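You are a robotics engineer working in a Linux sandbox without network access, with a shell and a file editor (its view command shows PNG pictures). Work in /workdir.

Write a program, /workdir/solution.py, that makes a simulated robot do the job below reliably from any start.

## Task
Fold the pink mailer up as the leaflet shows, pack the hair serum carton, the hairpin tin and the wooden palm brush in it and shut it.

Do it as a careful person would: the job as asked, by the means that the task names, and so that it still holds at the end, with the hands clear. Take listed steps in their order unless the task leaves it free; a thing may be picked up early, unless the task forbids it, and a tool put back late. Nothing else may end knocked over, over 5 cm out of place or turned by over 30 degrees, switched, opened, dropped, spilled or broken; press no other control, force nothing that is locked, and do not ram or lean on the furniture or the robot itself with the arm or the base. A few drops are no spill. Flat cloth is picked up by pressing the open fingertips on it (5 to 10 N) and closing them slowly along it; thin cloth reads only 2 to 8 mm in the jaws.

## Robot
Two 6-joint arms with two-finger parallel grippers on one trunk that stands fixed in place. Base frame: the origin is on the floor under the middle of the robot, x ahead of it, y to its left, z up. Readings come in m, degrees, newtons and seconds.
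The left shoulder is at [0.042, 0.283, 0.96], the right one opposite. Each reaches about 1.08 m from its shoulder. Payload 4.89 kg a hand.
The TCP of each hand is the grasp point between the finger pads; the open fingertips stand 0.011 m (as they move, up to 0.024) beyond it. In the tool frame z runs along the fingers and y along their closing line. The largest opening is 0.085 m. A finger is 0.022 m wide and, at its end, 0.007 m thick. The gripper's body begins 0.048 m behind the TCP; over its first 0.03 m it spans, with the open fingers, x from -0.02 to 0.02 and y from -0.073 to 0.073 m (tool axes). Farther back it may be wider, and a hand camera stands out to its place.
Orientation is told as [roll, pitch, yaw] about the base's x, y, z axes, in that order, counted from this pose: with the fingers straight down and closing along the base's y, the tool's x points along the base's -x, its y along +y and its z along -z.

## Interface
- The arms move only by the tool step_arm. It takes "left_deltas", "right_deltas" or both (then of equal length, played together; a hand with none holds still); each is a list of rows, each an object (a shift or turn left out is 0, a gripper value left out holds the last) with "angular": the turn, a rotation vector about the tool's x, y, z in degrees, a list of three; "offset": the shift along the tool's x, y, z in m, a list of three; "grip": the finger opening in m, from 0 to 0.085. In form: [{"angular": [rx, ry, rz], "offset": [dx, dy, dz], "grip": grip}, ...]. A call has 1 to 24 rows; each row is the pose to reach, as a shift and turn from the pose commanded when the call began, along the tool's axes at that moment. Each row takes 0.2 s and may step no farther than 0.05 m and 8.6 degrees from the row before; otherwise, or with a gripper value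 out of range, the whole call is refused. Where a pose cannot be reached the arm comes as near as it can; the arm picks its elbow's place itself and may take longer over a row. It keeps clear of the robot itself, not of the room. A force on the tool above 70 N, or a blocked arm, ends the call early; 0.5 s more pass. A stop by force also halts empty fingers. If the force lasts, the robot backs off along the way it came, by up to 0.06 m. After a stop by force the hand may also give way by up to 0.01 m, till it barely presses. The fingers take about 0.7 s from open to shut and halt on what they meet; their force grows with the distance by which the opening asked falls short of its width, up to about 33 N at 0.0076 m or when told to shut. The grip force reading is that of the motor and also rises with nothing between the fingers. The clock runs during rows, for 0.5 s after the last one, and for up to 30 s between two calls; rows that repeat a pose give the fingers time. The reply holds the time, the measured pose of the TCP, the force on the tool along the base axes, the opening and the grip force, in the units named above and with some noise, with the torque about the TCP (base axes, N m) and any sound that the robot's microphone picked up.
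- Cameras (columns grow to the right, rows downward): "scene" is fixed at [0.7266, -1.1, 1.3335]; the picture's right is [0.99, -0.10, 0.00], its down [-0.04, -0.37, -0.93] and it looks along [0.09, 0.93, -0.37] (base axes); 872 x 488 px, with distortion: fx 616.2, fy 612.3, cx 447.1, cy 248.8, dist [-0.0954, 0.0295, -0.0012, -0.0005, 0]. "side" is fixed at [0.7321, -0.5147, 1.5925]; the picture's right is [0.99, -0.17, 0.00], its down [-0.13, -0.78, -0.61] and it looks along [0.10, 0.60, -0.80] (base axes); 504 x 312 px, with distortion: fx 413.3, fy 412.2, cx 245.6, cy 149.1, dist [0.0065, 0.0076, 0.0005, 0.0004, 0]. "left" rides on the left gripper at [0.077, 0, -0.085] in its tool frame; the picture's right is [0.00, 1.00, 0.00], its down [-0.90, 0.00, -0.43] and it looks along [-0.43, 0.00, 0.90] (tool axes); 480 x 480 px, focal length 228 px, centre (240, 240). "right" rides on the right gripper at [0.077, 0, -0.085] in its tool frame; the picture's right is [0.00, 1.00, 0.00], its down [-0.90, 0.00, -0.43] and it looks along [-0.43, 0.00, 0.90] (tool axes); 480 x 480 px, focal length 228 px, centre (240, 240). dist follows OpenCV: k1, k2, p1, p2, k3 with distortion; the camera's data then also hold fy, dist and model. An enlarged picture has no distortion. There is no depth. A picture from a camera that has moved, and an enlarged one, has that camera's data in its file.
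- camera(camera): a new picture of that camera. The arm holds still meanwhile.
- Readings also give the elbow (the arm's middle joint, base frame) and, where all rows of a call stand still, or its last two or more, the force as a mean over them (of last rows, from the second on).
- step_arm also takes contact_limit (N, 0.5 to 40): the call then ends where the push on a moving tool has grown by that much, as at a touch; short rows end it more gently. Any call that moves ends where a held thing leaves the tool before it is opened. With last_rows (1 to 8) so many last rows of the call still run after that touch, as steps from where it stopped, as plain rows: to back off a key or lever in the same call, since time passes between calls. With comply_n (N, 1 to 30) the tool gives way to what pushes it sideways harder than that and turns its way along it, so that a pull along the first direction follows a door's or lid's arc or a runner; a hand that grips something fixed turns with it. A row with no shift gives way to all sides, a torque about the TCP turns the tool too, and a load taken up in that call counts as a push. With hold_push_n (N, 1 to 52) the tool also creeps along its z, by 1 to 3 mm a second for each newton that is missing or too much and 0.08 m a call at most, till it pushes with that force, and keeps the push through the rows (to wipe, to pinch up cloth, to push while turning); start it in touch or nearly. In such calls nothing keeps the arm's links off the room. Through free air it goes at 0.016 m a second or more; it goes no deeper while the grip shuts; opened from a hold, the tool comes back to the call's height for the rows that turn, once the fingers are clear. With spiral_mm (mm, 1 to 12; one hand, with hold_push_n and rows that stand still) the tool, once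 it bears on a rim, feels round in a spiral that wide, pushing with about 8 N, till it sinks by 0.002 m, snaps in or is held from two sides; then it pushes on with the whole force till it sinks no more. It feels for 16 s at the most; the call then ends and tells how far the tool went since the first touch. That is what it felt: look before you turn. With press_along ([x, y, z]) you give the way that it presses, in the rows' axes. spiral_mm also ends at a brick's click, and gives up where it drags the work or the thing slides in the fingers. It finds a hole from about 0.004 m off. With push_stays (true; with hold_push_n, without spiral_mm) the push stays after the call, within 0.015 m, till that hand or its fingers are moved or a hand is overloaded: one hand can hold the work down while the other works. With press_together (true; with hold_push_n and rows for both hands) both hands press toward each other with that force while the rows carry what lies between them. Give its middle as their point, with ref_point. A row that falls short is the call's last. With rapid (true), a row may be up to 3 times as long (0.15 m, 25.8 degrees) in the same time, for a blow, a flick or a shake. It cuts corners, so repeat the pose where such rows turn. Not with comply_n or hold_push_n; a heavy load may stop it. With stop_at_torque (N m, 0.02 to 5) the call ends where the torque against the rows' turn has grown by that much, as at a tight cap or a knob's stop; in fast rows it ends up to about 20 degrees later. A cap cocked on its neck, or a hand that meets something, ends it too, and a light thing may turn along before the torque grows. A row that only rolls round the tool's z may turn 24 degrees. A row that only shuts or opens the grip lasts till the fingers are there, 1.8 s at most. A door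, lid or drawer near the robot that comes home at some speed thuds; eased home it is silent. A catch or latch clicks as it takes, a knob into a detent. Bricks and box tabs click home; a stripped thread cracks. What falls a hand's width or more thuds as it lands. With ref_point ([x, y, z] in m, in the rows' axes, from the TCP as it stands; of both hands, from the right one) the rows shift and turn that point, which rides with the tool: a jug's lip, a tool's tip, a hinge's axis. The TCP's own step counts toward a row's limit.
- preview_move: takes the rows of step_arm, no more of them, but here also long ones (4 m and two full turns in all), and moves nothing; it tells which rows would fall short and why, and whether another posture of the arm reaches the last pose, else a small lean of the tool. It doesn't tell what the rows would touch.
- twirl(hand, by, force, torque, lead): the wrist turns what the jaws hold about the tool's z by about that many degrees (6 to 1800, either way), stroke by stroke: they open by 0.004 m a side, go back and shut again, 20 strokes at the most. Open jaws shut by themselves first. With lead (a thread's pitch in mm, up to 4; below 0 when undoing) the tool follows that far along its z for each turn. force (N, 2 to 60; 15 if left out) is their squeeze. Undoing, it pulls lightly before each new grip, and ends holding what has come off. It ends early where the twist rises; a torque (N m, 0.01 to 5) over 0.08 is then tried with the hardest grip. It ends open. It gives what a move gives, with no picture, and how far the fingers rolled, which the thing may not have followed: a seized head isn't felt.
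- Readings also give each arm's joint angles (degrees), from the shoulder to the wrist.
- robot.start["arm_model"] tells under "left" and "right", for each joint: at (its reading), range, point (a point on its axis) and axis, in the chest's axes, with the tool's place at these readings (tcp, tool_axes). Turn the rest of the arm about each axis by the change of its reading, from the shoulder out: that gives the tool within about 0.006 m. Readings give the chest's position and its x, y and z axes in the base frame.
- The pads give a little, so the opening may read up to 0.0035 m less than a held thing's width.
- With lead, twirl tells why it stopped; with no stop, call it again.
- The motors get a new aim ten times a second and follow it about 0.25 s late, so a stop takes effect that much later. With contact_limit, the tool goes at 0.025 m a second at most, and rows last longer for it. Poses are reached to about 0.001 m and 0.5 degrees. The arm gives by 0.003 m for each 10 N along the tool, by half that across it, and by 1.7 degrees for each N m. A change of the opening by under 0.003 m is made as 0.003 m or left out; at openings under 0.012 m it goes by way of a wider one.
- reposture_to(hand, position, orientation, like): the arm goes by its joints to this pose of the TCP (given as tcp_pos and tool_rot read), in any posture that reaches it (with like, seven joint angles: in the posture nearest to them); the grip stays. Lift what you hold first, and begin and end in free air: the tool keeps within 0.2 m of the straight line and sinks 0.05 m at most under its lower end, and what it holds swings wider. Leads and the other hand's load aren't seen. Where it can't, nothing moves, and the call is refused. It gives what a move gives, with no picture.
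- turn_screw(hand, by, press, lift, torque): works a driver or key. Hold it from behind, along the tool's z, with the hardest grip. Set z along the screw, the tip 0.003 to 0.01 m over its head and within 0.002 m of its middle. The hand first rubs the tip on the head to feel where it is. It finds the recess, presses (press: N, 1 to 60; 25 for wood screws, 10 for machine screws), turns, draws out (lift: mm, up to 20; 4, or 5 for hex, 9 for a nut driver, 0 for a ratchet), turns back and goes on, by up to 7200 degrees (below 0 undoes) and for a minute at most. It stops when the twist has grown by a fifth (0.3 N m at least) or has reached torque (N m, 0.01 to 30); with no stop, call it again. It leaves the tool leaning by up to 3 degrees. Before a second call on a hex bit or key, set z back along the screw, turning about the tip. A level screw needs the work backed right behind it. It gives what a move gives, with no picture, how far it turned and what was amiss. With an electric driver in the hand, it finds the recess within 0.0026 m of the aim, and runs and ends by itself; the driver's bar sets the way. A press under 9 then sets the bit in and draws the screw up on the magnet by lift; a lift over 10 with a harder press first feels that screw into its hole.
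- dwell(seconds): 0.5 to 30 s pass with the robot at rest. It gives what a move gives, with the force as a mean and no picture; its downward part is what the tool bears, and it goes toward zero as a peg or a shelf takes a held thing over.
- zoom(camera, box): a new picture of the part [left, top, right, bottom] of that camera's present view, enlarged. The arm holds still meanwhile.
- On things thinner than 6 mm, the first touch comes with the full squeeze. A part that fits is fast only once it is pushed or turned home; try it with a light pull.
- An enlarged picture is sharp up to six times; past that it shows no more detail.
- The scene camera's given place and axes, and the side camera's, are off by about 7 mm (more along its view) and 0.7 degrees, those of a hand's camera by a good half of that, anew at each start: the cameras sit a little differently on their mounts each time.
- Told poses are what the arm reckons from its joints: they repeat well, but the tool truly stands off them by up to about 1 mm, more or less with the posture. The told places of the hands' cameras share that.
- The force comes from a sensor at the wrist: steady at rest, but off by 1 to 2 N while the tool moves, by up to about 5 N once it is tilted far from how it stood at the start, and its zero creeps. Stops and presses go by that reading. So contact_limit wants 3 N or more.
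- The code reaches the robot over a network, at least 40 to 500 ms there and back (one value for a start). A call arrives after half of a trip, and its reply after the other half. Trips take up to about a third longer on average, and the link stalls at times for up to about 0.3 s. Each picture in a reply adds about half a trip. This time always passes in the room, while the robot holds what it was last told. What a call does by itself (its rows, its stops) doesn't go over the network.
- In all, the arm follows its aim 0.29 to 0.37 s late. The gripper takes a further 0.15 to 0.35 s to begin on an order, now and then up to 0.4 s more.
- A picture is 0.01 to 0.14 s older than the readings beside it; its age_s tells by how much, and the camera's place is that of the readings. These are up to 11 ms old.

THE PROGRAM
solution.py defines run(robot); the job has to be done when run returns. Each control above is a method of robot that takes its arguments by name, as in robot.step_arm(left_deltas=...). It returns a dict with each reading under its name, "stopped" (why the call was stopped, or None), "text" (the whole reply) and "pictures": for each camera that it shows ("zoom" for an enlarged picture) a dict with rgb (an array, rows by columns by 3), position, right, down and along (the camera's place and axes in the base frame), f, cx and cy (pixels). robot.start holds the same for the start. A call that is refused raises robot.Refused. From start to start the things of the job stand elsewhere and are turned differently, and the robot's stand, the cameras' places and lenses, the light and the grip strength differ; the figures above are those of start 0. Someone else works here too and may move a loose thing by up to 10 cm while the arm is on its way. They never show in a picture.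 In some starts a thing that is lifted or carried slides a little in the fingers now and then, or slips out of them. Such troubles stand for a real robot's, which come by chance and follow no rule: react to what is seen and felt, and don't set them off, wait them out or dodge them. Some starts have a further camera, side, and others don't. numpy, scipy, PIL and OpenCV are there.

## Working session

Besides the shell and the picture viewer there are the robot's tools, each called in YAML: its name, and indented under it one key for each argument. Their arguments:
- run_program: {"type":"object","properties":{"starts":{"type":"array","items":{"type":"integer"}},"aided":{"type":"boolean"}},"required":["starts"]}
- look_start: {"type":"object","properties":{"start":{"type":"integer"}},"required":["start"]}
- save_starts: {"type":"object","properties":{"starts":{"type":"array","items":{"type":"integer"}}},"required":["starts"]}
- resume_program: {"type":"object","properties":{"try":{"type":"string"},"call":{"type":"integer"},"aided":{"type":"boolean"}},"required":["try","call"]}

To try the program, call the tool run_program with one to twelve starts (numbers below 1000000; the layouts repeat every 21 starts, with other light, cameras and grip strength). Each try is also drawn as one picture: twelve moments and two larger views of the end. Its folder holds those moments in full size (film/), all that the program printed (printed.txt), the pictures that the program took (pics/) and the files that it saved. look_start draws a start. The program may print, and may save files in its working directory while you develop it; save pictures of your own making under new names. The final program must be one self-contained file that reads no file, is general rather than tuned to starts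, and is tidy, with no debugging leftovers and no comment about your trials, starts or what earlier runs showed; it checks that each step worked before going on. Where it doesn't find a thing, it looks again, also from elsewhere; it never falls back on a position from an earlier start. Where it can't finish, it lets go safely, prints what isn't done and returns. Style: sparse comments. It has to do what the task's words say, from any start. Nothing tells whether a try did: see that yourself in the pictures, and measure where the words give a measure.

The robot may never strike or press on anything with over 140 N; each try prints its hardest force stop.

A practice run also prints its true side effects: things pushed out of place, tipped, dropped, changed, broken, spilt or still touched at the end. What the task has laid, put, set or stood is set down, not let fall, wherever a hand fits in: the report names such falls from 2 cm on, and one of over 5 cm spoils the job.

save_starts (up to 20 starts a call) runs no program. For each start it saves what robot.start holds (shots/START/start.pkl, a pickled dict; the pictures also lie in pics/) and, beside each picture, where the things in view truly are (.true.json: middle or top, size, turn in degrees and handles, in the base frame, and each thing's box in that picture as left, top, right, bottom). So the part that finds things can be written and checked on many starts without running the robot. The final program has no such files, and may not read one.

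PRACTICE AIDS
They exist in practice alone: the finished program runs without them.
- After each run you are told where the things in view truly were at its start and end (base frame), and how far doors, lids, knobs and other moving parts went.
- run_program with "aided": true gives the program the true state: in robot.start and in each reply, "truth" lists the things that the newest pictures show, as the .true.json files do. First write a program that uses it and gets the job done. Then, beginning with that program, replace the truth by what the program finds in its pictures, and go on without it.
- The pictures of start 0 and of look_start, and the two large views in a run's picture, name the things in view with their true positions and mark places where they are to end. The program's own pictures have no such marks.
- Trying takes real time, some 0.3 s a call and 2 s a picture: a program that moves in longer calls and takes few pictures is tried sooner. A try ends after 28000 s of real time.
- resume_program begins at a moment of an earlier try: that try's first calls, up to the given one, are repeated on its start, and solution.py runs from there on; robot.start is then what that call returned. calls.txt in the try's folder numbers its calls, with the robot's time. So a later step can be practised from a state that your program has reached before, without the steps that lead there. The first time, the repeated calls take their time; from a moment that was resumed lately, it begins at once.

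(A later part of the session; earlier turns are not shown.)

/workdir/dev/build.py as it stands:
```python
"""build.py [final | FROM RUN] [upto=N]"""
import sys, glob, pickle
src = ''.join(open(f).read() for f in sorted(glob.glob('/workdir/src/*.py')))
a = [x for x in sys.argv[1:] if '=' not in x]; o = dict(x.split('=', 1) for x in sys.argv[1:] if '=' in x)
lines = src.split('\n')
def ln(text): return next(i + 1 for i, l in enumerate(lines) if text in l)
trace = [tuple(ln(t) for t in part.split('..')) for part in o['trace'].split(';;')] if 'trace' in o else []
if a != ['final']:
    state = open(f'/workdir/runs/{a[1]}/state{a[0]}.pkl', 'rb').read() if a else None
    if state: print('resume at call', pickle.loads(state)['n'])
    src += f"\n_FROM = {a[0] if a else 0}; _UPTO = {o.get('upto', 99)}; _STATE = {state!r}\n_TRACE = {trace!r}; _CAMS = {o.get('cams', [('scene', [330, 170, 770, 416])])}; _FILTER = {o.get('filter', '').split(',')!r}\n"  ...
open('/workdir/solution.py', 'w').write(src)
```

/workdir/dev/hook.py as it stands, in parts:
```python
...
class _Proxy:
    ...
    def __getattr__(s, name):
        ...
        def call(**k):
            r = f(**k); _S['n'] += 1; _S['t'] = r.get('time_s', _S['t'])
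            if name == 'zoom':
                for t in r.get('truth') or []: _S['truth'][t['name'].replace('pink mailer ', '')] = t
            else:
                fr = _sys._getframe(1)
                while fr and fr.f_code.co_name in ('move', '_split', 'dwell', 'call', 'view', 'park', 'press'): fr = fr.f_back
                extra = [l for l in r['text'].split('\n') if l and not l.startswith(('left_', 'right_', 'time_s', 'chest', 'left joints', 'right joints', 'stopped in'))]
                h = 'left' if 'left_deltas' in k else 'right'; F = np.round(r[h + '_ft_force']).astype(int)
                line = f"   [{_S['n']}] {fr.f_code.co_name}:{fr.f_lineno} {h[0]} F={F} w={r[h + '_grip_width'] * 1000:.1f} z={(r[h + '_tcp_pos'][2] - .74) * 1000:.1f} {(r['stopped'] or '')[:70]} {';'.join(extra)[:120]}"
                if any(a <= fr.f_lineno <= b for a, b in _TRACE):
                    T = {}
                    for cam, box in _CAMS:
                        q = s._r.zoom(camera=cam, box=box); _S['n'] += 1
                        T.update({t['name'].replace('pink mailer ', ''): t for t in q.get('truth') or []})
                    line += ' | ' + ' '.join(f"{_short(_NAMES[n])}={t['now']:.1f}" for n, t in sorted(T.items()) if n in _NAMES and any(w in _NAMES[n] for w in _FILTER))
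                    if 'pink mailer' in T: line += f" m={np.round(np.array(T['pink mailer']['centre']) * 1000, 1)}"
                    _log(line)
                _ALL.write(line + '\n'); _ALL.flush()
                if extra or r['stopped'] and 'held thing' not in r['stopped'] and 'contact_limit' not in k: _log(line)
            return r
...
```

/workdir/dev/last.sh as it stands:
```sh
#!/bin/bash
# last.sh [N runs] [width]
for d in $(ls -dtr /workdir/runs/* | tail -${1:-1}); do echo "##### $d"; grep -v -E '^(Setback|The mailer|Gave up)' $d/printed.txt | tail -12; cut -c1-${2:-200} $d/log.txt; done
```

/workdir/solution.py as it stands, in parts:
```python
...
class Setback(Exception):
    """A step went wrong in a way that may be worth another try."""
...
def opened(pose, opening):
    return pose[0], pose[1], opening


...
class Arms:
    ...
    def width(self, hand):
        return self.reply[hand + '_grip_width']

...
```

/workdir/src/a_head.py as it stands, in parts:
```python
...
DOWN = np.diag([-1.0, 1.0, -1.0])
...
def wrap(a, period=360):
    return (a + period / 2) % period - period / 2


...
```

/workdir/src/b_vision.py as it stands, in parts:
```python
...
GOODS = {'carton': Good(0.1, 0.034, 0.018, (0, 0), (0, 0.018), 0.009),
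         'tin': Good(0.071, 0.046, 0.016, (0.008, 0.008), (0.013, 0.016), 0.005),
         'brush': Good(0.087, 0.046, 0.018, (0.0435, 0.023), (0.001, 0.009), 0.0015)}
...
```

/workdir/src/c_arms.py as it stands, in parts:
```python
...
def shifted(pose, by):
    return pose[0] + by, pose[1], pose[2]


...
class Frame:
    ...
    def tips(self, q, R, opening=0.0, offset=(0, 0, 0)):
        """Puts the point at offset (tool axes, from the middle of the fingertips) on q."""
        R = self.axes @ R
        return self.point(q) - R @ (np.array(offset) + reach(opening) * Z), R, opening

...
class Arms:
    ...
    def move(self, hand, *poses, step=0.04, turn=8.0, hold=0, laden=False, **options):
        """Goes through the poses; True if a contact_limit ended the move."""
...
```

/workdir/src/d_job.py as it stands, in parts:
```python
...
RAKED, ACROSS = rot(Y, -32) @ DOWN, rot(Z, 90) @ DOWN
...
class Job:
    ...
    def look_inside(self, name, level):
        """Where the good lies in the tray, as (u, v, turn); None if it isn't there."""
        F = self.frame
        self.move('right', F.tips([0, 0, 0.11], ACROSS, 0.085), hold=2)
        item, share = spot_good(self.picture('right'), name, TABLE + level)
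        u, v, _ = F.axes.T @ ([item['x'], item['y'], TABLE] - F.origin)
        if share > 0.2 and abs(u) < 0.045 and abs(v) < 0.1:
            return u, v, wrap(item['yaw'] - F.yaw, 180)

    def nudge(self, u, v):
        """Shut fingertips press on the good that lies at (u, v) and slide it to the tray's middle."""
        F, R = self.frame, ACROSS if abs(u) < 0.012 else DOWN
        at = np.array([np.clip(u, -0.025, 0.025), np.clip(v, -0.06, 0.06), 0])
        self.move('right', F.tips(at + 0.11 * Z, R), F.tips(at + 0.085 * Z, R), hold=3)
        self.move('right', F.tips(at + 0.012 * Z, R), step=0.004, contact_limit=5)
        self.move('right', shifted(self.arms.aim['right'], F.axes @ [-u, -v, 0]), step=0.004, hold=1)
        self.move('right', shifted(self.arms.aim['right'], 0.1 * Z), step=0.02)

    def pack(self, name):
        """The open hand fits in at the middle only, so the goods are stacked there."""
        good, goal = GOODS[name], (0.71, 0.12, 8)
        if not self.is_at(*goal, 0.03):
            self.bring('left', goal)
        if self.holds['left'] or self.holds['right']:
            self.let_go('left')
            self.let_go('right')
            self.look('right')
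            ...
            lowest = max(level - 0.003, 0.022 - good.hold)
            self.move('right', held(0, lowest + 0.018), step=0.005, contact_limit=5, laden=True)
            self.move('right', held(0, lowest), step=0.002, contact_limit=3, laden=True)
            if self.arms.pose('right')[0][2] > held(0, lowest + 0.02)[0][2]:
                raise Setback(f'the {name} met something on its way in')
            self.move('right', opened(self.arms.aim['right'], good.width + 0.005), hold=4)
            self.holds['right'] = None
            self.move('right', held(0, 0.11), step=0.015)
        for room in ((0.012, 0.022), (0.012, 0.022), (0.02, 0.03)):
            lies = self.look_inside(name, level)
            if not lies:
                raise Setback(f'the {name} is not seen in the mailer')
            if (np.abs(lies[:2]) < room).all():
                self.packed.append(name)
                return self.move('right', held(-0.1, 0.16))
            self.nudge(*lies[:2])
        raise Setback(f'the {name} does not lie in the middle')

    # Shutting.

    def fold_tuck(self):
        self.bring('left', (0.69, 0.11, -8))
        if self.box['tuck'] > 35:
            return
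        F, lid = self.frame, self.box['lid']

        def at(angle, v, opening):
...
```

```bash
cd /workdir && dev/last.sh 1 130; grep drift $(ls -dtr runs/* | tail -1)/all.txt | awk '{printf "%s%s/%s ", $2, $(NF-1), $NF}'
```

```text
##### /workdir/runs/043_start27
== 7 pack carton call 226 t=484
  [232] look r (0.710,0.120,7) ag=0.87/2 d=(2.4,-1.0,0.1) li=-36/-36
  [240] look r (0.709,0.120,7) ag=0.87/2 d=(1.5,-0.7,0.3) li=-37/-36
  [242] carton (0.812,-0.160,14) sh=0.58 d=(-0,1,0) z=[0.748, 0.766] tilt=0
  [244] carton (0.811,-0.160,14) sh=0.62 d=(-1,1,0) z=[0.748, 0.766] tilt=0
  [248] carton (0.811,-0.160,14) sh=0.63 d=(-1,1,0) z=[0.748, 0.766] tilt=0
  [258] carton (0.710,0.121,8) sh=0.57 d=(-0,1,0) z=[0.743, 0.761] tilt=0
== 8 pack tin call 259 t=544
  [261] tin (0.732,-0.188,21) sh=0.92 d=(-0,-1,0) z=[0.748, 0.764] tilt=0
  [263] tin (0.731,-0.189,21) sh=0.96 d=(-1,-2,0) z=[0.748, 0.764] tilt=0
>>> Setback: a finger landed on something beside the tin
  [270] look l (0.709,0.121,7) ag=0.91/2 d=(1.4,-0.2,-0.7) li=-38/-36
  [273] tin (0.710,0.115,-9) sh=-0.32 d=(-48,287,-30) z=[0.748, 0.764] tilt=0
  [275] tin (0.758,-0.172,22) sh=0.99 d=(-0,-0,1) z=[0.748, 0.764] tilt=0
  [277] tin (0.757,-0.172,21) sh=0.96 d=(-1,-0,0) z=[0.748, 0.764] tilt=0
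  [281] tin (0.757,-0.173,21) sh=0.94 d=(-1,-1,0) z=[0.748, 0.764] tilt=0
  [291] tin (0.710,0.120,8) sh=0.92 d=(-1,-1,1) z=[0.761, 0.777] tilt=0
== 9 pack brush call 292 t=602
  [294] brush (0.892,-0.136,22) sh=0.77 d=(-1,-1,-2) z=[0.748, 0.766] tilt=0
  [296] brush (0.892,-0.135,24) sh=0.75 d=(-1,0,0) z=[0.748, 0.766] tilt=0
  [300] brush (0.891,-0.134,26) sh=0.82 d=(-2,1,2) z=[0.748, 0.766] tilt=0
  [310] brush (0.710,0.121,6) sh=0.82 d=(-0,1,-1) z=[0.777, 0.795] tilt=0
>>> Gave up (dev stop). Not done: the left wing, the tuck, the right wing, shutting the lid
r1.4/0.56 r0.5/0.49 r0.4/0.38 r0.5/0.48 r0.6/0.32 r0.9/0.30 r0.3/0.30 r0.7/0.34 r1.4/0.27 r1.7/0.24 r0.6/0.20 l1.6/0.51 l0.4/0.30 r0.8/0.32 r1.0/0.41 r0.3/0.33 r0.7/0.37 r1.5/0.38 r0.2/0.39 r1.5/0.51 r0.7/0.22 r1.0/0.24 r0.9/0.32 r0.3/0.23 
```

```bash
cd /workdir && python3 - <<'E'
p='dev/build.py'; s=open(p).read()
s=s.replace("open('/workdir/solution.py', 'w')","if 'patch' in o: src += f\"\\n_ARG = {o.get('arg')}\\n\" + open('/workdir/dev/' + o['patch'] + '.py').read()\nopen('/workdir/solution.py', 'w')")
open(p,'w').write(s)
E
cat > dev/drop.py <<'E'
_m2 = Arms.move
def _drop(self, hand, *poses, **k):
    fr = _sys._getframe(1)
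    if fr.f_code.co_name == 'pack' and len(poses) == 3 and fr.f_locals['self'].tries == 0 and fr.f_locals['name'] in _ARG:
        held, v = fr.f_locals['held'], _ARG[fr.f_locals['name']]
        _m2(self, hand, *poses[:2], held(v, 0.088), step=0.02, hold=1)
        w = self.width(hand)
        _m2(self, hand, opened(self.aim[hand], w + 0.006), hold=3); _m2(self, hand, opened(self.aim[hand], w - 0.006), hold=3)
        raise Setback('injected drop')
    return _m2(self, hand, *poses, **k)
Arms.move = _drop
E
python3 dev/build.py 7 041_start27 upto=9 patch=drop "arg={'carton':-0.07,'tin':-0.115,'brush':-0.075}"
```

```text
resume at call 225
```

resume_program:
  try: "041_start27"
  call: 225
  aided: true

```text
start 27: the program ran to its end; ended at 777 s after 151 calls; force stops 0; side effects: hair serum carton was let fall 5 cm into its place; picture: runs/044_start27/film.png
truly, at the start (base frame, m): pink mailer middle [0.77, 0.209, 0.741], turned -87.0 degrees; hair serum carton middle [0.812, -0.161, 0.757], turned -76.0 degrees; pink mailer inside top [0.774, 0.209, 0.743], turned -87.0 degrees; hairpin tin middle [0.732, -0.187, 0.756], turned -69.0 degrees; wooden palm brush middle [0.893, -0.135, 0.757], turned -66.0 degrees; pink mailer left front ear middle [0.679, 0.322, 0.741], turned to -0.0 degrees (shut 90.0, open 0.0); pink mailer front wall middle [0.684, 0.205, 0.741], turned to 0.0 degrees (shut 90.0, open 0.0); pink mailer left outer wall middle [0.763, 0.342, 0.741], turned to -0.0 degrees (shut 90.0, open 0.0); pink mailer left wall top middle [0.761, 0.38, 0.741], turned to -0.0 degrees (shut 90.0, open 0.0); goods board middle [0.812, -0.161, 0.744], turned -72.0 degrees; pink mailer right front ear middle [0.691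, 0.087, 0.741], turned to -0.0 degrees (shut 90.0, open 0.0); pink mailer left inner wall middle [0.759, 0.417, 0.741], turned to -0.0 degrees (shut 90.0, open 0.0); pink mailer left back ear middle [0.848, 0.331, 0.741], turned to 0.0 degrees (shut 90.0, open 0.0); pink mailer right outer wall middle [0.777, 0.076, 0.741], turned to -0.0 degrees (shut 90.0, open 0.0); pink mailer right inner wall middle [0.78, 0.002, 0.741], turned to -0.0 degrees (shut 90.0, open 0.0); pink mailer back wall middle [0.856, 0.214, 0.741], turned to -0.0 degrees (shut 90.0, open 0.0)
truly, at the end (base frame, m): pink mailer middle [0.711, 0.109, 0.741], turned -81.0 degrees; hair serum carton middle [0.723, 0.043, 0.79], turned -81.0 degrees; pink mailer inside top [0.715, 0.11, 0.743], turned -81.0 degrees; hairpin tin middle [0.732, -0.187, 0.756], turned -69.0 degrees; wooden palm brush middle [0.893, -0.135, 0.757], turned -66.0 degrees; pink mailer left wall top middle [0.696, 0.203, 0.81], turned to 91.1 degrees (shut 90.0, open 0.0); pink mailer left front ear middle [0.668, 0.199, 0.774], turned to 89.5 degrees (shut 90.0, open 0.0); pink mailer left lid wing middle [0.773, 0.233, 0.85], turned to 0.0 degrees (shut 90.0, open 0.0); pink mailer left outer wall middle [0.695, 0.207, 0.776], turned to 89.6 degrees (shut 90.0, open 0.0); pink mailer left inner wall middle [0.696, 0.2, 0.777], turned to 88.3 degrees (shut 90.0, open 0.0); pink mailer left back ear middle [0.724, 0.208, 0.775], turned to 89.4 degrees (shut 90.0, open 0.0); pink mailer front wall middle [0.66, 0.101, 0.776], turned to 90.6 degrees (shut 90.0, open 0.0); goods board middle [0.812, -0.161, 0.744], turned -72.0 degrees; pink mailer right wall top middle [0.726, 0.015, 0.811], turned to 88.0 degrees (shut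 90.0, open 0.0); pink mailer lid middle [0.791, 0.122, 0.851], turned to -35.7 degrees (shut 90.0, open 0.0)
truly, parts that move: pink mailer left front ear turns from 90 (shut) to 0 (open) degrees: -0 at the start, -0 to 89.5 on the way, 89.5 at the end; pink mailer front wall turns from 90 (shut) to 0 (open) degrees: 0 at the start, 0 to 90.7 on the way, 90.6 at the end; pink mailer left outer wall turns from 90 (shut) to 0 (open) degrees: -0 at the start, -0 to 89.9 on the way, 89.6 at the end; pink mailer left wall top turns from 90 (shut) to 0 (open) degrees: -0 at the start, -0 to 94.3 on the way, 91.1 at the end; pink mailer right front ear turns from 90 (shut) to 0 (open) degrees: -0 at the start, -0 to 89.5 on the way, 89.5 at the end; pink mailer left inner wall turns from 90 (shut) to 0 (open) degrees: -0 at the start, -0 to 88.3 on the way, 88.3 at the end; pink mailer left back ear turns from 90 (shut) to 0 (open) degrees: 0 at the start, 0 to 89.5 on the way, 89.4 at the end; pink mailer right outer wall turns from 90 (shut) to 0 (open) degrees: -0 at the start, -0 to 89.6 on the way, 89.6 at the end
Setback: injected drop
Setback: the carton does not lie in the middle
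Setback: the carton does not lie in the middle
Setback: the carton does not lie in the middle
Setback: the carton does not lie in the middle
Gave up (the carton does not lie in the middle). Not done: packing the carton, packing the tin, packing the brush, the left wing, the tuck, the right wing, shutting the lid
```

```bash
cd /workdir && dev/last.sh 1 130
```

```text
##### /workdir/runs/044_start27
== 7 pack carton call 226 t=484
  [232] look r (0.710,0.120,7) ag=0.87/2 d=(2.4,-1.0,0.1) li=-36/-36
  [240] look r (0.709,0.120,7) ag=0.87/2 d=(1.4,-0.2,0.4) li=-37/-36
  [242] carton (0.812,-0.160,14) sh=0.57 d=(-0,1,0) z=[0.748, 0.766] tilt=0
  [244] carton (0.811,-0.160,14) sh=0.63 d=(-1,1,0) z=[0.748, 0.766] tilt=0
  [248] carton (0.811,-0.160,14) sh=0.63 d=(-1,1,0) z=[0.748, 0.766] tilt=0
>>> Setback: injected drop
  [258] look l (0.709,0.120,7) ag=0.90/2 d=(1.0,0.5,0.1) li=-36/-36
  [261] carton (0.714,0.056,1) sh=0.30 d=(-4,2,-6) z=[0.743, 0.837] tilt=57
  [263] carton (0.714,0.056,1) sh=0.30 d=(-4,2,-6) z=[0.743, 0.837] tilt=57
  [269] carton (0.716,0.050,2) sh=0.32 d=(-3,0,-6) z=[0.743, 0.837] tilt=57
  [275] carton (0.716,0.044,3) sh=0.34 d=(-3,-3,-5) z=[0.743, 0.837] tilt=57
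>>> Setback: the carton does not lie in the middle
  [284] look l (0.710,0.108,8) ag=0.89/2 d=(1.3,0.1,-0.0) li=-36/-36
  [287] carton (0.717,0.044,4) sh=0.30 d=(-3,2,-4) z=[0.743, 0.837] tilt=57
  [289] carton (0.717,0.044,4) sh=0.30 d=(-3,2,-4) z=[0.743, 0.837] tilt=57
  [295] carton (0.717,0.039,3) sh=0.31 d=(-4,0,-6) z=[0.743, 0.837] tilt=57
  [301] carton (0.719,0.032,3) sh=0.34 d=(-3,-2,-6) z=[0.743, 0.837] tilt=58
>>> Setback: the carton does not lie in the middle
  [310] look l (0.711,0.097,9) ag=0.88/2 d=(1.4,0.7,-0.2) li=-36/-36
  [313] carton (0.719,0.032,4) sh=0.28 d=(-3,2,-5) z=[0.743, 0.837] tilt=58
  [315] carton (0.719,0.032,3) sh=0.28 d=(-3,2,-6) z=[0.743, 0.837] tilt=58
  [321] carton (0.720,0.027,4) sh=0.30 d=(-3,0,-5) z=[0.743, 0.837] tilt=58
  [327] carton (0.720,0.020,4) sh=0.32 d=(-4,-3,-6) z=[0.743, 0.837] tilt=58
>>> Setback: the carton does not lie in the middle
  [336] look l (0.713,0.086,10) ag=0.89/2 d=(1.0,0.5,-0.4) li=-36/-36
  [347] look r (0.711,0.119,8) ag=0.88/2 d=(1.4,-0.5,0.1) li=-37/-36
  [355] look r (0.711,0.119,8) ag=0.87/2 d=(1.2,-0.8,0.1) li=-36/-36
  [357] carton (0.718,0.055,0) sh=0.28 d=(-3,2,-8) z=[0.743, 0.837] tilt=58
  [359] carton (0.718,0.055,1) sh=0.28 d=(-3,2,-7) z=[0.743, 0.837] tilt=58
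  [365] carton (0.718,0.052,2) sh=0.30 d=(-3,1,-6) z=[0.743, 0.837] tilt=58
  [371] carton (0.719,0.046,3) sh=0.32 d=(-3,-1,-6) z=[0.743, 0.837] tilt=58
>>> Setback: the carton does not lie in the middle
>>> Gave up (the carton does not lie in the middle). Not done: packing the carton, packing the tin, packing the brush, the left wi
```

```bash
cd /workdir && python3 - <<'E'
p='src/d_job.py'; s=open(p).read()
def rep(a,b,n=1):
    global s
    assert s.count(a)==n,(a,s.count(a))
    s=s.replace(a,b)
a=s.index("    def nudge(self, u, v):"); b=s.index("    def pack(self, name):")
s=s[:a]+'''    def nudge(self, name, u, v, pinch):
        """Slides a good to the tray's middle, pinched if the open hand fits in there, else by pressing on it."""
        F, width, fits = self.frame, GOODS[name].width, abs(u) < 0.012
        at, R = np.array([np.clip(u, -0.025, 0.025), np.clip(v, -0.065, 0.065), 0]), ACROSS if fits else DOWN
        opening = width + 0.012 if pinch and fits else 0.0
        self.move('right', F.tips(at + 0.11 * Z, R, opening), hold=3)
        self.move('right', F.tips(at + (0.024 if opening else 0.012) * Z, R, opening), step=0.004, contact_limit=5)
        if opening:
            self.move('right', opened(self.arms.aim['right'], width - 0.006), hold=4)
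            self.move('right', shifted(self.arms.aim['right'], 0.004 * Z))
        there = shifted(self.arms.aim['right'], F.axes @ [-u, -v, 0])
        self.move('right', opened(there, None), step=0.004, hold=1)
        self.move('right', opened(there, opening), hold=4)
        self.move('right', shifted(self.arms.aim['right'], 0.1 * Z), step=0.02)

'''+s[b:]
rep('''        for room in ((0.012, 0.022), (0.012, 0.022), (0.02, 0.03)):
            lies = self.look_inside(name, level)
            if not lies:
                raise Setback(f'the {name} is not seen in the mailer')
            if (np.abs(lies[:2]) < room).all():
''','''        for nudges in range(3):
            lies = self.look_inside(name, level)
            if not lies:
                raise Setback(f'the {name} is not seen in the mailer')
            if abs(lies[0]) < 0.012 + 0.004 * nudges and abs(lies[1]) < 0.02 + 0.004 * nudges:
''')
rep("self.nudge(*lies[:2])","self.nudge(name, *lies, nudges != 1)")
rep("            return u, v, wrap(item['yaw'] - F.yaw, 180)\n","            return u, v\n")
rep('"""Where the good lies in the tray, as (u, v, turn); None','"""Where the good lies in the tray, as (u, v); None')
open(p,'w').write(s)
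E
python3 dev/build.py 7 041_start27 upto=9 patch=drop "arg={'carton':-0.07,'tin':-0.115,'brush':-0.075}"
```

```text
resume at call 225
```

resume_program:
  try: "041_start27"
  call: 225
  aided: true

```text
start 27: the program ran to its end; ended at 809 s after 161 calls; force stops 0; side effects: hair serum carton was let fall 4 cm into its place; picture: runs/045_start27/film.png
truly, at the start (base frame, m): pink mailer middle [0.77, 0.209, 0.741], turned -87.0 degrees; hair serum carton middle [0.812, -0.161, 0.757], turned -76.0 degrees; pink mailer inside top [0.774, 0.209, 0.743], turned -87.0 degrees; hairpin tin middle [0.732, -0.187, 0.756], turned -69.0 degrees; wooden palm brush middle [0.893, -0.135, 0.757], turned -66.0 degrees; pink mailer left front ear middle [0.679, 0.322, 0.741], turned to -0.0 degrees (shut 90.0, open 0.0); pink mailer front wall middle [0.684, 0.205, 0.741], turned to 0.0 degrees (shut 90.0, open 0.0); pink mailer left outer wall middle [0.763, 0.342, 0.741], turned to -0.0 degrees (shut 90.0, open 0.0); pink mailer left wall top middle [0.761, 0.38, 0.741], turned to -0.0 degrees (shut 90.0, open 0.0); goods board middle [0.812, -0.161, 0.744], turned -72.0 degrees; pink mailer right front ear middle [0.691, 0.087, 0.741], turned to -0.0 degrees (shut 90.0, open 0.0); pink mailer left inner wall middle [0.759, 0.417, 0.741], turned to -0.0 degrees (shut 90.0, open 0.0); pink mailer left back ear middle [0.848, 0.331, 0.741], turned to 0.0 degrees (shut 90.0, open 0.0); pink mailer right outer wall middle [0.777, 0.076, 0.741], turned to -0.0 degrees (shut 90.0, open 0.0); pink mailer right inner wall middle [0.78, 0.002, 0.741], turned to -0.0 degrees (shut 90.0, open 0.0); pink mailer back wall middle [0.856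, 0.214, 0.741], turned to -0.0 degrees (shut 90.0, open 0.0)
truly, at the end (base frame, m): pink mailer middle [0.708, 0.123, 0.741], turned -83.0 degrees; hair serum carton middle [0.713, 0.091, 0.752], turned -83.0 degrees; pink mailer inside top [0.712, 0.124, 0.743], turned -83.0 degrees; hairpin tin middle [0.732, -0.187, 0.756], turned -69.0 degrees; wooden palm brush middle [0.893, -0.135, 0.757], turned -66.0 degrees; pink mailer left wall top middle [0.696, 0.218, 0.81], turned to 92.3 degrees (shut 90.0, open 0.0); pink mailer left front ear middle [0.668, 0.214, 0.774], turned to 89.5 degrees (shut 90.0, open 0.0); pink mailer left lid wing middle [0.775, 0.245, 0.85], turned to 0.0 degrees (shut 90.0, open 0.0); pink mailer left outer wall middle [0.695, 0.221, 0.776], turned to 89.6 degrees (shut 90.0, open 0.0); pink mailer left inner wall middle [0.696, 0.214, 0.777], turned to 87.1 degrees (shut 90.0, open 0.0); pink mailer left back ear middle [0.725, 0.221, 0.775], turned to 89.4 degrees (shut 90.0, open 0.0); pink mailer front wall middle [0.657, 0.117, 0.776], turned to 90.5 degrees (shut 90.0, open 0.0); goods board middle [0.812, -0.161, 0.744], turned -72.0 degrees; pink mailer lid middle [0.79, 0.134, 0.851], turned to -35.8 degrees (shut 90.0, open 0.0); pink mailer right wall top middle [0.72, 0.029, 0.811], turned to 88.1 degrees (shut 90.0, open 0.0)
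truly, parts that move: pink mailer left front ear turns from 90 (shut) to 0 (open) degrees: -0 at the start, -0 to 89.5 on the way, 89.5 at the end; pink mailer front wall turns from 90 (shut) to 0 (open) degrees: 0 at the start, 0 to 90.7 on the way, 90.5 at the end; pink mailer left outer wall turns from 90 (shut) to 0 (open) degrees: -0 at the start, -0 to 89.9 on the way, 89.6 at the end; pink mailer left wall top turns from 90 (shut) to 0 (open) degrees: -0 at the start, -0 to 94.3 on the way, 92.3 at the end; pink mailer right front ear turns from 90 (shut) to 0 (open) degrees: -0 at the start, -0 to 89.5 on the way, 89.5 at the end; pink mailer left inner wall turns from 90 (shut) to 0 (open) degrees: -0 at the start, -0 to 87.1 on the way, 87.1 at the end; pink mailer left back ear turns from 90 (shut) to 0 (open) degrees: 0 at the start, 0 to 89.5 on the way, 89.4 at the end; pink mailer right outer wall turns from 90 (shut) to 0 (open) degrees: -0 at the start, -0 to 89.6 on the way, 89.6 at the end
Setback: injected drop
Setback: the carton does not lie in the middle
Setback: the carton does not lie in the middle
Setback: the carton does not lie in the middle
Setback: the carton does not lie in the middle
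Gave up (the carton does not lie in the middle). Not done: packing the carton, packing the tin, packing the brush, the left wing, the tuck, the right wing, shutting the lid
```

```bash
cd /workdir && dev/last.sh 1 130
```

```text
##### /workdir/runs/045_start27
== 7 pack carton call 226 t=484
  [232] look r (0.710,0.120,7) ag=0.87/2 d=(2.4,-1.0,0.1) li=-36/-36
  [240] look r (0.709,0.120,7) ag=0.87/2 d=(1.4,-0.2,0.4) li=-37/-36
  [242] carton (0.812,-0.160,14) sh=0.57 d=(-0,1,0) z=[0.748, 0.766] tilt=0
  [244] carton (0.811,-0.160,14) sh=0.63 d=(-1,1,0) z=[0.748, 0.766] tilt=0
  [248] carton (0.811,-0.160,14) sh=0.64 d=(-1,1,0) z=[0.748, 0.766] tilt=0
>>> Setback: injected drop
  [258] look l (0.709,0.120,7) ag=0.90/2 d=(0.9,0.4,0.1) li=-37/-36
  [261] carton (0.713,0.057,2) sh=0.34 d=(-4,2,-5) z=[0.743, 0.836] tilt=56
  [263] carton (0.713,0.057,0) sh=0.33 d=(-4,2,-7) z=[0.743, 0.836] tilt=56
  [272] carton (0.712,0.088,7) sh=0.60 d=(0,-0,0) z=[0.743, 0.761] tilt=0
  [279] carton (0.712,0.088,7) sh=0.60 d=(-0,0,0) z=[0.743, 0.761] tilt=0
>>> Setback: the carton does not lie in the middle
  [291] look l (0.709,0.121,7) ag=0.91/2 d=(1.7,0.1,0.0) li=-37/-36
  [294] carton (0.712,0.088,7) sh=0.59 d=(-1,0,0) z=[0.743, 0.761] tilt=0
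  [296] carton (0.712,0.088,7) sh=0.59 d=(-1,0,0) z=[0.743, 0.761] tilt=0
  [305] carton (0.712,0.088,7) sh=0.60 d=(-1,0,0) z=[0.743, 0.761] tilt=0
  [312] carton (0.712,0.089,7) sh=0.61 d=(-1,-0,0) z=[0.743, 0.761] tilt=0
>>> Setback: the carton does not lie in the middle
  [324] look l (0.709,0.122,7) ag=0.91/2 d=(1.0,-0.0,0.0) li=-37/-36
  [327] carton (0.712,0.089,7) sh=0.60 d=(-1,0,0) z=[0.743, 0.761] tilt=0
  [329] carton (0.712,0.089,7) sh=0.60 d=(-1,0,0) z=[0.743, 0.761] tilt=0
  [338] carton (0.712,0.089,7) sh=0.60 d=(-1,-0,0) z=[0.743, 0.761] tilt=0
  [345] carton (0.712,0.090,7) sh=0.60 d=(-1,-0,0) z=[0.743, 0.761] tilt=0
>>> Setback: the carton does not lie in the middle
  [357] look l (0.709,0.123,7) ag=0.91/2 d=(0.9,-0.3,0.1) li=-37/-36
  [360] carton (0.712,0.090,7) sh=0.60 d=(-1,0,0) z=[0.743, 0.761] tilt=0
  [362] carton (0.712,0.090,7) sh=0.60 d=(-1,0,0) z=[0.743, 0.761] tilt=0
  [371] carton (0.713,0.090,7) sh=0.60 d=(-0,0,0) z=[0.743, 0.761] tilt=0
  [378] carton (0.712,0.090,7) sh=0.61 d=(-1,-1,0) z=[0.743, 0.761] tilt=0
>>> Setback: the carton does not lie in the middle
>>> Gave up (the carton does not lie in the middle). Not done: packing the carton, packing the tin, packing the brush, the left wi
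```

```bash
cd /workdir && grep -h "nudge" runs/045_start27/all.txt | cut -c1-90 | head -20
```

```text
(no output)
```

```bash
cd /workdir && grep -h -E "\[(26[4-9]|27[0-9]|28[0-6])\]" runs/045_start27/all.txt | cut -c1-90 | head -24; sed -i "s/('move', '_split',/('move', '_split', '_drop',/" dev/hook.py
```

```text
   [264] _drop:1289 r F=[0 0 0] w=46.3 z=132.1  
   [265] _drop:1289 r F=[0 0 0] w=46.3 z=49.4 stopped in row 22 (right hand): the force on
   [266] _drop:1289 r F=[0 0 0] w=34.1 z=49.6  
   [267] _drop:1289 r F=[0 0 0] w=34.1 z=53.7  
   [268] _drop:1289 r F=[ 0  0 -1] w=34.1 z=53.3  
   [269] _drop:1289 r F=[0 0 0] w=46.3 z=53.3  
   [270] _drop:1289 r F=[ 0  0 -1] w=46.3 z=154.0  
   [271] _drop:1289 r F=[0 0 0] w=85.3 z=121.2  
   [273] _drop:1289 r F=[0 0 0] w=0.0 z=133.7  
   [274] _drop:1289 r F=[0 0 1] w=0.0 z=44.8 stopped in row 24 (right hand): the force on 
   [275] _drop:1289 r F=[0 0 0] w=0.0 z=44.9  
   [276] _drop:1289 r F=[0 0 0] w=0.0 z=45.0  
   [277] _drop:1289 r F=[0 0 0] w=0.0 z=145.0  
   [278] _drop:1289 r F=[0 0 0] w=85.3 z=121.4  
   [280] _drop:1289 r F=[0 0 0] w=46.3 z=131.7  
   [281] _drop:1289 r F=[0 0 1] w=46.3 z=48.2 stopped in row 22 (right hand): the force on
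   [282] _drop:1289 r F=[0 0 0] w=28.3 z=48.2  
   [283] _drop:1289 r F=[0 0 0] w=28.3 z=52.5  
   [284] _drop:1289 r F=[ 0 -1  0] w=28.3 z=52.4  
   [285] _drop:1289 r F=[ 0 -1  0] w=46.3 z=52.3  
   [286] _drop:1289 r F=[ 0  0 -1] w=46.3 z=152.7  
```

```bash
cd /workdir && python3 - <<'E'
p='src/d_job.py'; s=open(p).read()
def rep(a,b,n=1):
    global s
    assert s.count(a)==n,(a,s.count(a))
    s=s.replace(a,b)
rep('''            self.move('right', shifted(self.arms.aim['right'], 0.004 * Z))
        there = shifted(self.arms.aim['right'], F.axes @ [-u, -v, 0])
''','''        self.move('right', shifted(self.arms.aim['right'], (0.004 if opening else -0.0025) * Z))
        there = shifted(self.arms.aim['right'], F.axes @ [-u, -v, 0])
''')
open(p,'w').write(s)
E
python3 dev/build.py 7 041_start27 upto=9 patch=drop "arg={'carton':-0.07,'tin':-0.115,'brush':-0.075}"
```

```text
resume at call 225
```

resume_program:
  try: "041_start27"
  call: 225
  aided: true

```text
start 27: the program ran to its end; ended at 728 s after 134 calls; force stops 0; side effects: pin tin on the floor; hair serum carton was let fall 3 cm into its place; picture: runs/046_start27/film.png
truly, at the start (base frame, m): pink mailer middle [0.77, 0.209, 0.741], turned -87.0 degrees; hair serum carton middle [0.812, -0.161, 0.757], turned -76.0 degrees; pink mailer inside top [0.774, 0.209, 0.743], turned -87.0 degrees; hairpin tin middle [0.732, -0.187, 0.756], turned -69.0 degrees; wooden palm brush middle [0.893, -0.135, 0.757], turned -66.0 degrees; pink mailer left front ear middle [0.679, 0.322, 0.741], turned to -0.0 degrees (shut 90.0, open 0.0); pink mailer front wall middle [0.684, 0.205, 0.741], turned to 0.0 degrees (shut 90.0, open 0.0); pink mailer left outer wall middle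 [0.763, 0.342, 0.741], turned to -0.0 degrees (shut 90.0, open 0.0); pink mailer left wall top middle [0.761, 0.38, 0.741], turned to -0.0 degrees (shut 90.0, open 0.0); goods board middle [0.812, -0.161, 0.744], turned -72.0 degrees; pink mailer right front ear middle [0.691, 0.087, 0.741], turned to -0.0 degrees (shut 90.0, open 0.0); pink mailer left inner wall middle [0.759, 0.417, 0.741], turned to -0.0 degrees (shut 90.0, open 0.0); pink mailer left back ear middle [0.848, 0.331, 0.741], turned to 0.0 degrees (shut 90.0, open 0.0); pink mailer right outer wall middle [0.777, 0.076, 0.741], turned to -0.0 degrees (shut 90.0, open 0.0); pink mailer right inner wall middle [0.78, 0.002, 0.741], turned to -0.0 degrees (shut 90.0, open 0.0); pink mailer back wall middle [0.856, 0.214, 0.741], turned to -0.0 degrees (shut 90.0, open 0.0)
truly, at the end (base frame, m): pink mailer middle [0.709, 0.128, 0.741], turned -83.0 degrees; hair serum carton middle [0.715, 0.095, 0.752], turned -83.0 degrees; pink mailer inside top [0.713, 0.129, 0.743], turned -83.0 degrees; hairpin tin middle [0.514, -0.003, 0.008], turned -164.0 degrees; wooden palm brush middle [0.893, -0.135, 0.757], turned -66.0 degrees; pink mailer left wall top middle [0.697, 0.223, 0.81], turned to 92.4 degrees (shut 90.0, open 0.0); pink mailer left front ear middle [0.669, 0.219, 0.774], turned to 89.5 degrees (shut 90.0, open 0.0); pink mailer left lid wing middle [0.776, 0.25, 0.85], turned to 0.0 degrees (shut 90.0, open 0.0); pink mailer left outer wall middle [0.697, 0.226, 0.776], turned to 89.6 degrees (shut 90.0, open 0.0); pink mailer left inner wall middle [0.698, 0.219, 0.777], turned to 87.0 degrees (shut 90.0, open 0.0); pink mailer left back ear middle [0.726, 0.226, 0.775], turned to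 89.4 degrees (shut 90.0, open 0.0); pink mailer front wall middle [0.658, 0.122, 0.776], turned to 90.6 degrees (shut 90.0, open 0.0); pink mailer lid middle [0.791, 0.139, 0.851], turned to -35.7 degrees (shut 90.0, open 0.0); goods board middle [0.812, -0.161, 0.744], turned -72.0 degrees; pink mailer tuck flap middle [0.838, 0.145, 0.916], turned to -0.0 degrees (shut 90.0, open 0.0)
truly, parts that move: pink mailer left front ear turns from 90 (shut) to 0 (open) degrees: -0 at the start, -0 to 89.5 on the way, 89.5 at the end; pink mailer front wall turns from 90 (shut) to 0 (open) degrees: 0 at the start, 0 to 90.7 on the way, 90.6 at the end; pink mailer left outer wall turns from 90 (shut) to 0 (open) degrees: -0 at the start, -0 to 89.9 on the way, 89.6 at the end; pink mailer left wall top turns from 90 (shut) to 0 (open) degrees: -0 at the start, -0 to 94.3 on the way, 92.4 at the end; pink mailer right front ear turns from 90 (shut) to 0 (open) degrees: -0 at the start, -0 to 89.5 on the way, 89.5 at the end; pink mailer left inner wall turns from 90 (shut) to 0 (open) degrees: -0 at the start, -0 to 87 on the way, 87 at the end; pink mailer left back ear turns from 90 (shut) to 0 (open) degrees: 0 at the start, 0 to 89.5 on the way, 89.4 at the end; pink mailer right outer wall turns from 90 (shut) to 0 (open) degrees: -0 at the start, -0 to 89.6 on the way, 89.6 at the end
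Setback: injected drop
Setback: injected drop
Setback: the tin is not in view
Setback: the tin is not in view
Setback: the tin is not in view
Setback: the tin is not in view
Gave up (the tin is not in view). Not done: packing the tin, packing the brush, the left wing, the tuck, the right wing, shutting the lid
```

```bash
cd /workdir && dev/last.sh 1 130
```

```text
##### /workdir/runs/046_start27
== 7 pack carton call 226 t=484
  [232] look r (0.710,0.120,7) ag=0.87/2 d=(2.4,-1.0,0.1) li=-36/-36
  [240] look r (0.709,0.120,7) ag=0.86/2 d=(1.4,-0.2,0.4) li=-37/-36
  [242] carton (0.812,-0.160,14) sh=0.58 d=(-0,1,0) z=[0.748, 0.766] tilt=0
  [244] carton (0.811,-0.160,14) sh=0.63 d=(-1,1,0) z=[0.748, 0.766] tilt=0
  [248] carton (0.811,-0.160,14) sh=0.63 d=(-1,1,0) z=[0.748, 0.766] tilt=0
>>> Setback: injected drop
  [258] look l (0.709,0.121,7) ag=0.89/2 d=(1.0,0.7,0.1) li=-37/-36
  [261] carton (0.715,0.057,1) sh=0.35 d=(-3,1,-6) z=[0.743, 0.836] tilt=55
  [263] carton (0.715,0.058,1) sh=0.34 d=(-3,2,-6) z=[0.743, 0.836] tilt=55
  [272] carton (0.713,0.086,7) sh=0.59 d=(-1,-1,0) z=[0.743, 0.761] tilt=0
  [280] carton (0.715,0.094,7) sh=0.60 d=(-0,-1,0) z=[0.743, 0.761] tilt=0
== 8 pack tin call 281 t=588
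  [283] tin (0.732,-0.188,21) sh=0.92 d=(-0,-1,0) z=[0.748, 0.764] tilt=0
  [285] tin (0.730,-0.188,21) sh=0.97 d=(-2,-1,0) z=[0.748, 0.764] tilt=0
  [289] tin (0.730,-0.189,21) sh=0.94 d=(-2,-2,0) z=[0.748, 0.764] tilt=0
   [293] pack:1004 r F=[0 0 0] w=51.5 z=114.8  heard: thud, thud
>>> Setback: injected drop
  [299] look l (0.711,0.128,7) ag=0.90/2 d=(1.5,0.4,0.1) li=-37/-36
  [302] tin (0.715,0.088,20) sh=-0.35 d=(201,91,-86) z=[0.0, 0.016] tilt=180
  [304] tin (0.914,0.037,-20) sh=-1.00 d=(400,40,54) z=[0.0, 0.016] tilt=180
  [306] tin (1.062,-0.096,88) sh=-1.00 d=(548,-93,-18) z=[0.0, 0.016] tilt=180
  [308] tin (0.939,-0.187,-44) sh=0.00 d=(425,-184,30) z=[0.0, 0.016] tilt=180
  [310] tin (1.046,-0.145,-54) sh=-0.05 d=(532,-142,20) z=[0.0, 0.016] tilt=180
>>> Setback: the tin is not in view
  [315] look l (0.710,0.128,7) ag=0.91/2 d=(1.4,0.3,0.1) li=-37/-36
  [318] tin (0.715,0.090,22) sh=-0.36 d=(201,93,-84) z=[0.0, 0.016] tilt=180
  [320] tin (0.895,-0.007,-16) sh=-1.00 d=(381,-4,58) z=[0.0, 0.016] tilt=180
  [322] tin (1.015,-0.120,-88) sh=-1.00 d=(501,-117,-14) z=[0.0, 0.016] tilt=180
  [324] tin (1.018,0.339,-24) sh=-0.00 d=(504,342,50) z=[0.0, 0.016] tilt=180
  [326] tin (1.063,-0.131,-48) sh=-0.00 d=(549,-128,26) z=[0.0, 0.016] tilt=180
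>>> Setback: the tin is not in view
  [331] look l (0.710,0.128,7) ag=0.91/2 d=(1.3,0.4,0.0) li=-37/-36
  [334] tin (0.716,0.089,20) sh=-0.35 d=(202,92,-86) z=[0.0, 0.016] tilt=180
  [336] tin (0.967,0.016,-36) sh=-0.17 d=(453,19,38) z=[0.0, 0.016] tilt=180
  [338] tin (1.010,-0.153,88) sh=-1.00 d=(496,-150,-18) z=[0.0, 0.016] tilt=180
  [340] tin (0.939,-0.187,-44) sh=0.00 d=(425,-184,30) z=[0.0, 0.016] tilt=180
  [342] tin (1.071,-0.126,-54) sh=-0.00 d=(557,-123,20) z=[0.0, 0.016] tilt=180
>>> Setback: the tin is not in view
  [347] look l (0.710,0.128,7) ag=0.91/2 d=(1.3,0.4,0.1) li=-37/-36
  [350] tin (0.714,0.089,22) sh=-0.35 d=(200,92,-84) z=[0.0, 0.016] tilt=180
  [352] tin (0.863,0.005,72) sh=-1.00 d=(349,8,-34) z=[0.0, 0.016] tilt=180
  [354] tin (1.047,-0.143,-88) sh=-1.00 d=(533,-140,-14) z=[0.0, 0.016] tilt=180
  [356] tin (0.935,-0.191,-60) sh=0.00 d=(421,-188,14) z=[0.0, 0.016] tilt=180
  [358] tin (1.062,-0.132,-48) sh=-0.00 d=(548,-129,26) z=[0.0, 0.016] tilt=180
>>> Setback: the tin is not in view
>>> Gave up (the tin is not in view). Not done: packing the tin, packing the brush, the left wing, the tuck, the right wing, shutt
```

```bash
cd /workdir && python3 - <<'E'
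p='src/d_job.py'; s=open(p).read()
def rep(a,b,n=1):
    global s
    assert s.count(a)==n,(a,s.count(a))
    s=s.replace(a,b)
a=s.index("    def nudge(self, name"); b=s.index("    def pack(self, name):")
s=s[:a]+'''    def centre(self, name, u, v):
        """Takes a good that lies or leans toward a side wall, and sets it down near the middle."""
        F, width = self.frame, GOODS[name].width
        at = np.array([u, np.clip(v, -0.065, 0.065), 0])
        self.move('right', F.tips(at + 0.11 * Z, ACROSS, width + 0.012), hold=3)
        self.move('right', F.tips(at + 0.024 * Z, ACROSS, width + 0.012), step=0.004, contact_limit=5)
        self.move('right', opened(self.arms.aim['right'], width - 0.006), hold=4)
        raised = shifted(self.arms.aim['right'], 0.004 * Z)
        self.move('right', raised, shifted(raised, F.axes @ [-u, -1.3 * v, 0]), step=0.005, hold=1)
        self.move('right', opened(self.arms.aim['right'], width + 0.008), hold=4)
        self.move('right', shifted(self.arms.aim['right'], 0.08 * Z), step=0.015)

'''+s[b:]
a=s.index("        for nudges in range(3):"); b=s.index("    # Shutting.")
s=s[:a]+'''        u, v = self.look_inside(name, level) or (None, None)
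        if u is None:
            raise Setback(f'the {name} is not seen in the mailer')
        if abs(u) < 0.014 and abs(v) > 0.02 and self.tries < 4:
            self.centre(name, u, v)
            return self.pack_again(name)
        self.packed.append(name)
        self.move('right', held(-0.1, 0.16))

'''+s[b:]
rep('''        u, v = self.look_inside(name, level) or (None, None)
        if u is None:
            raise Setback(f'the {name} is not seen in the mailer')
        if abs(u) < 0.014 and abs(v) > 0.02 and self.tries < 4:
            self.centre(name, u, v)
            return self.pack_again(name)
''','''        lies = self.look_inside(name, level)
        for _ in range(2):
            if lies and abs(lies[0]) < 0.014 and abs(lies[1]) > 0.02:
                self.centre(name, *lies)
                lies = self.look_inside(name, level)
        if not lies:
            raise Setback(f'the {name} is not seen in the mailer')
''')
open(p,'w').write(s)
E
python3 dev/build.py
```

```text
(no output)
```

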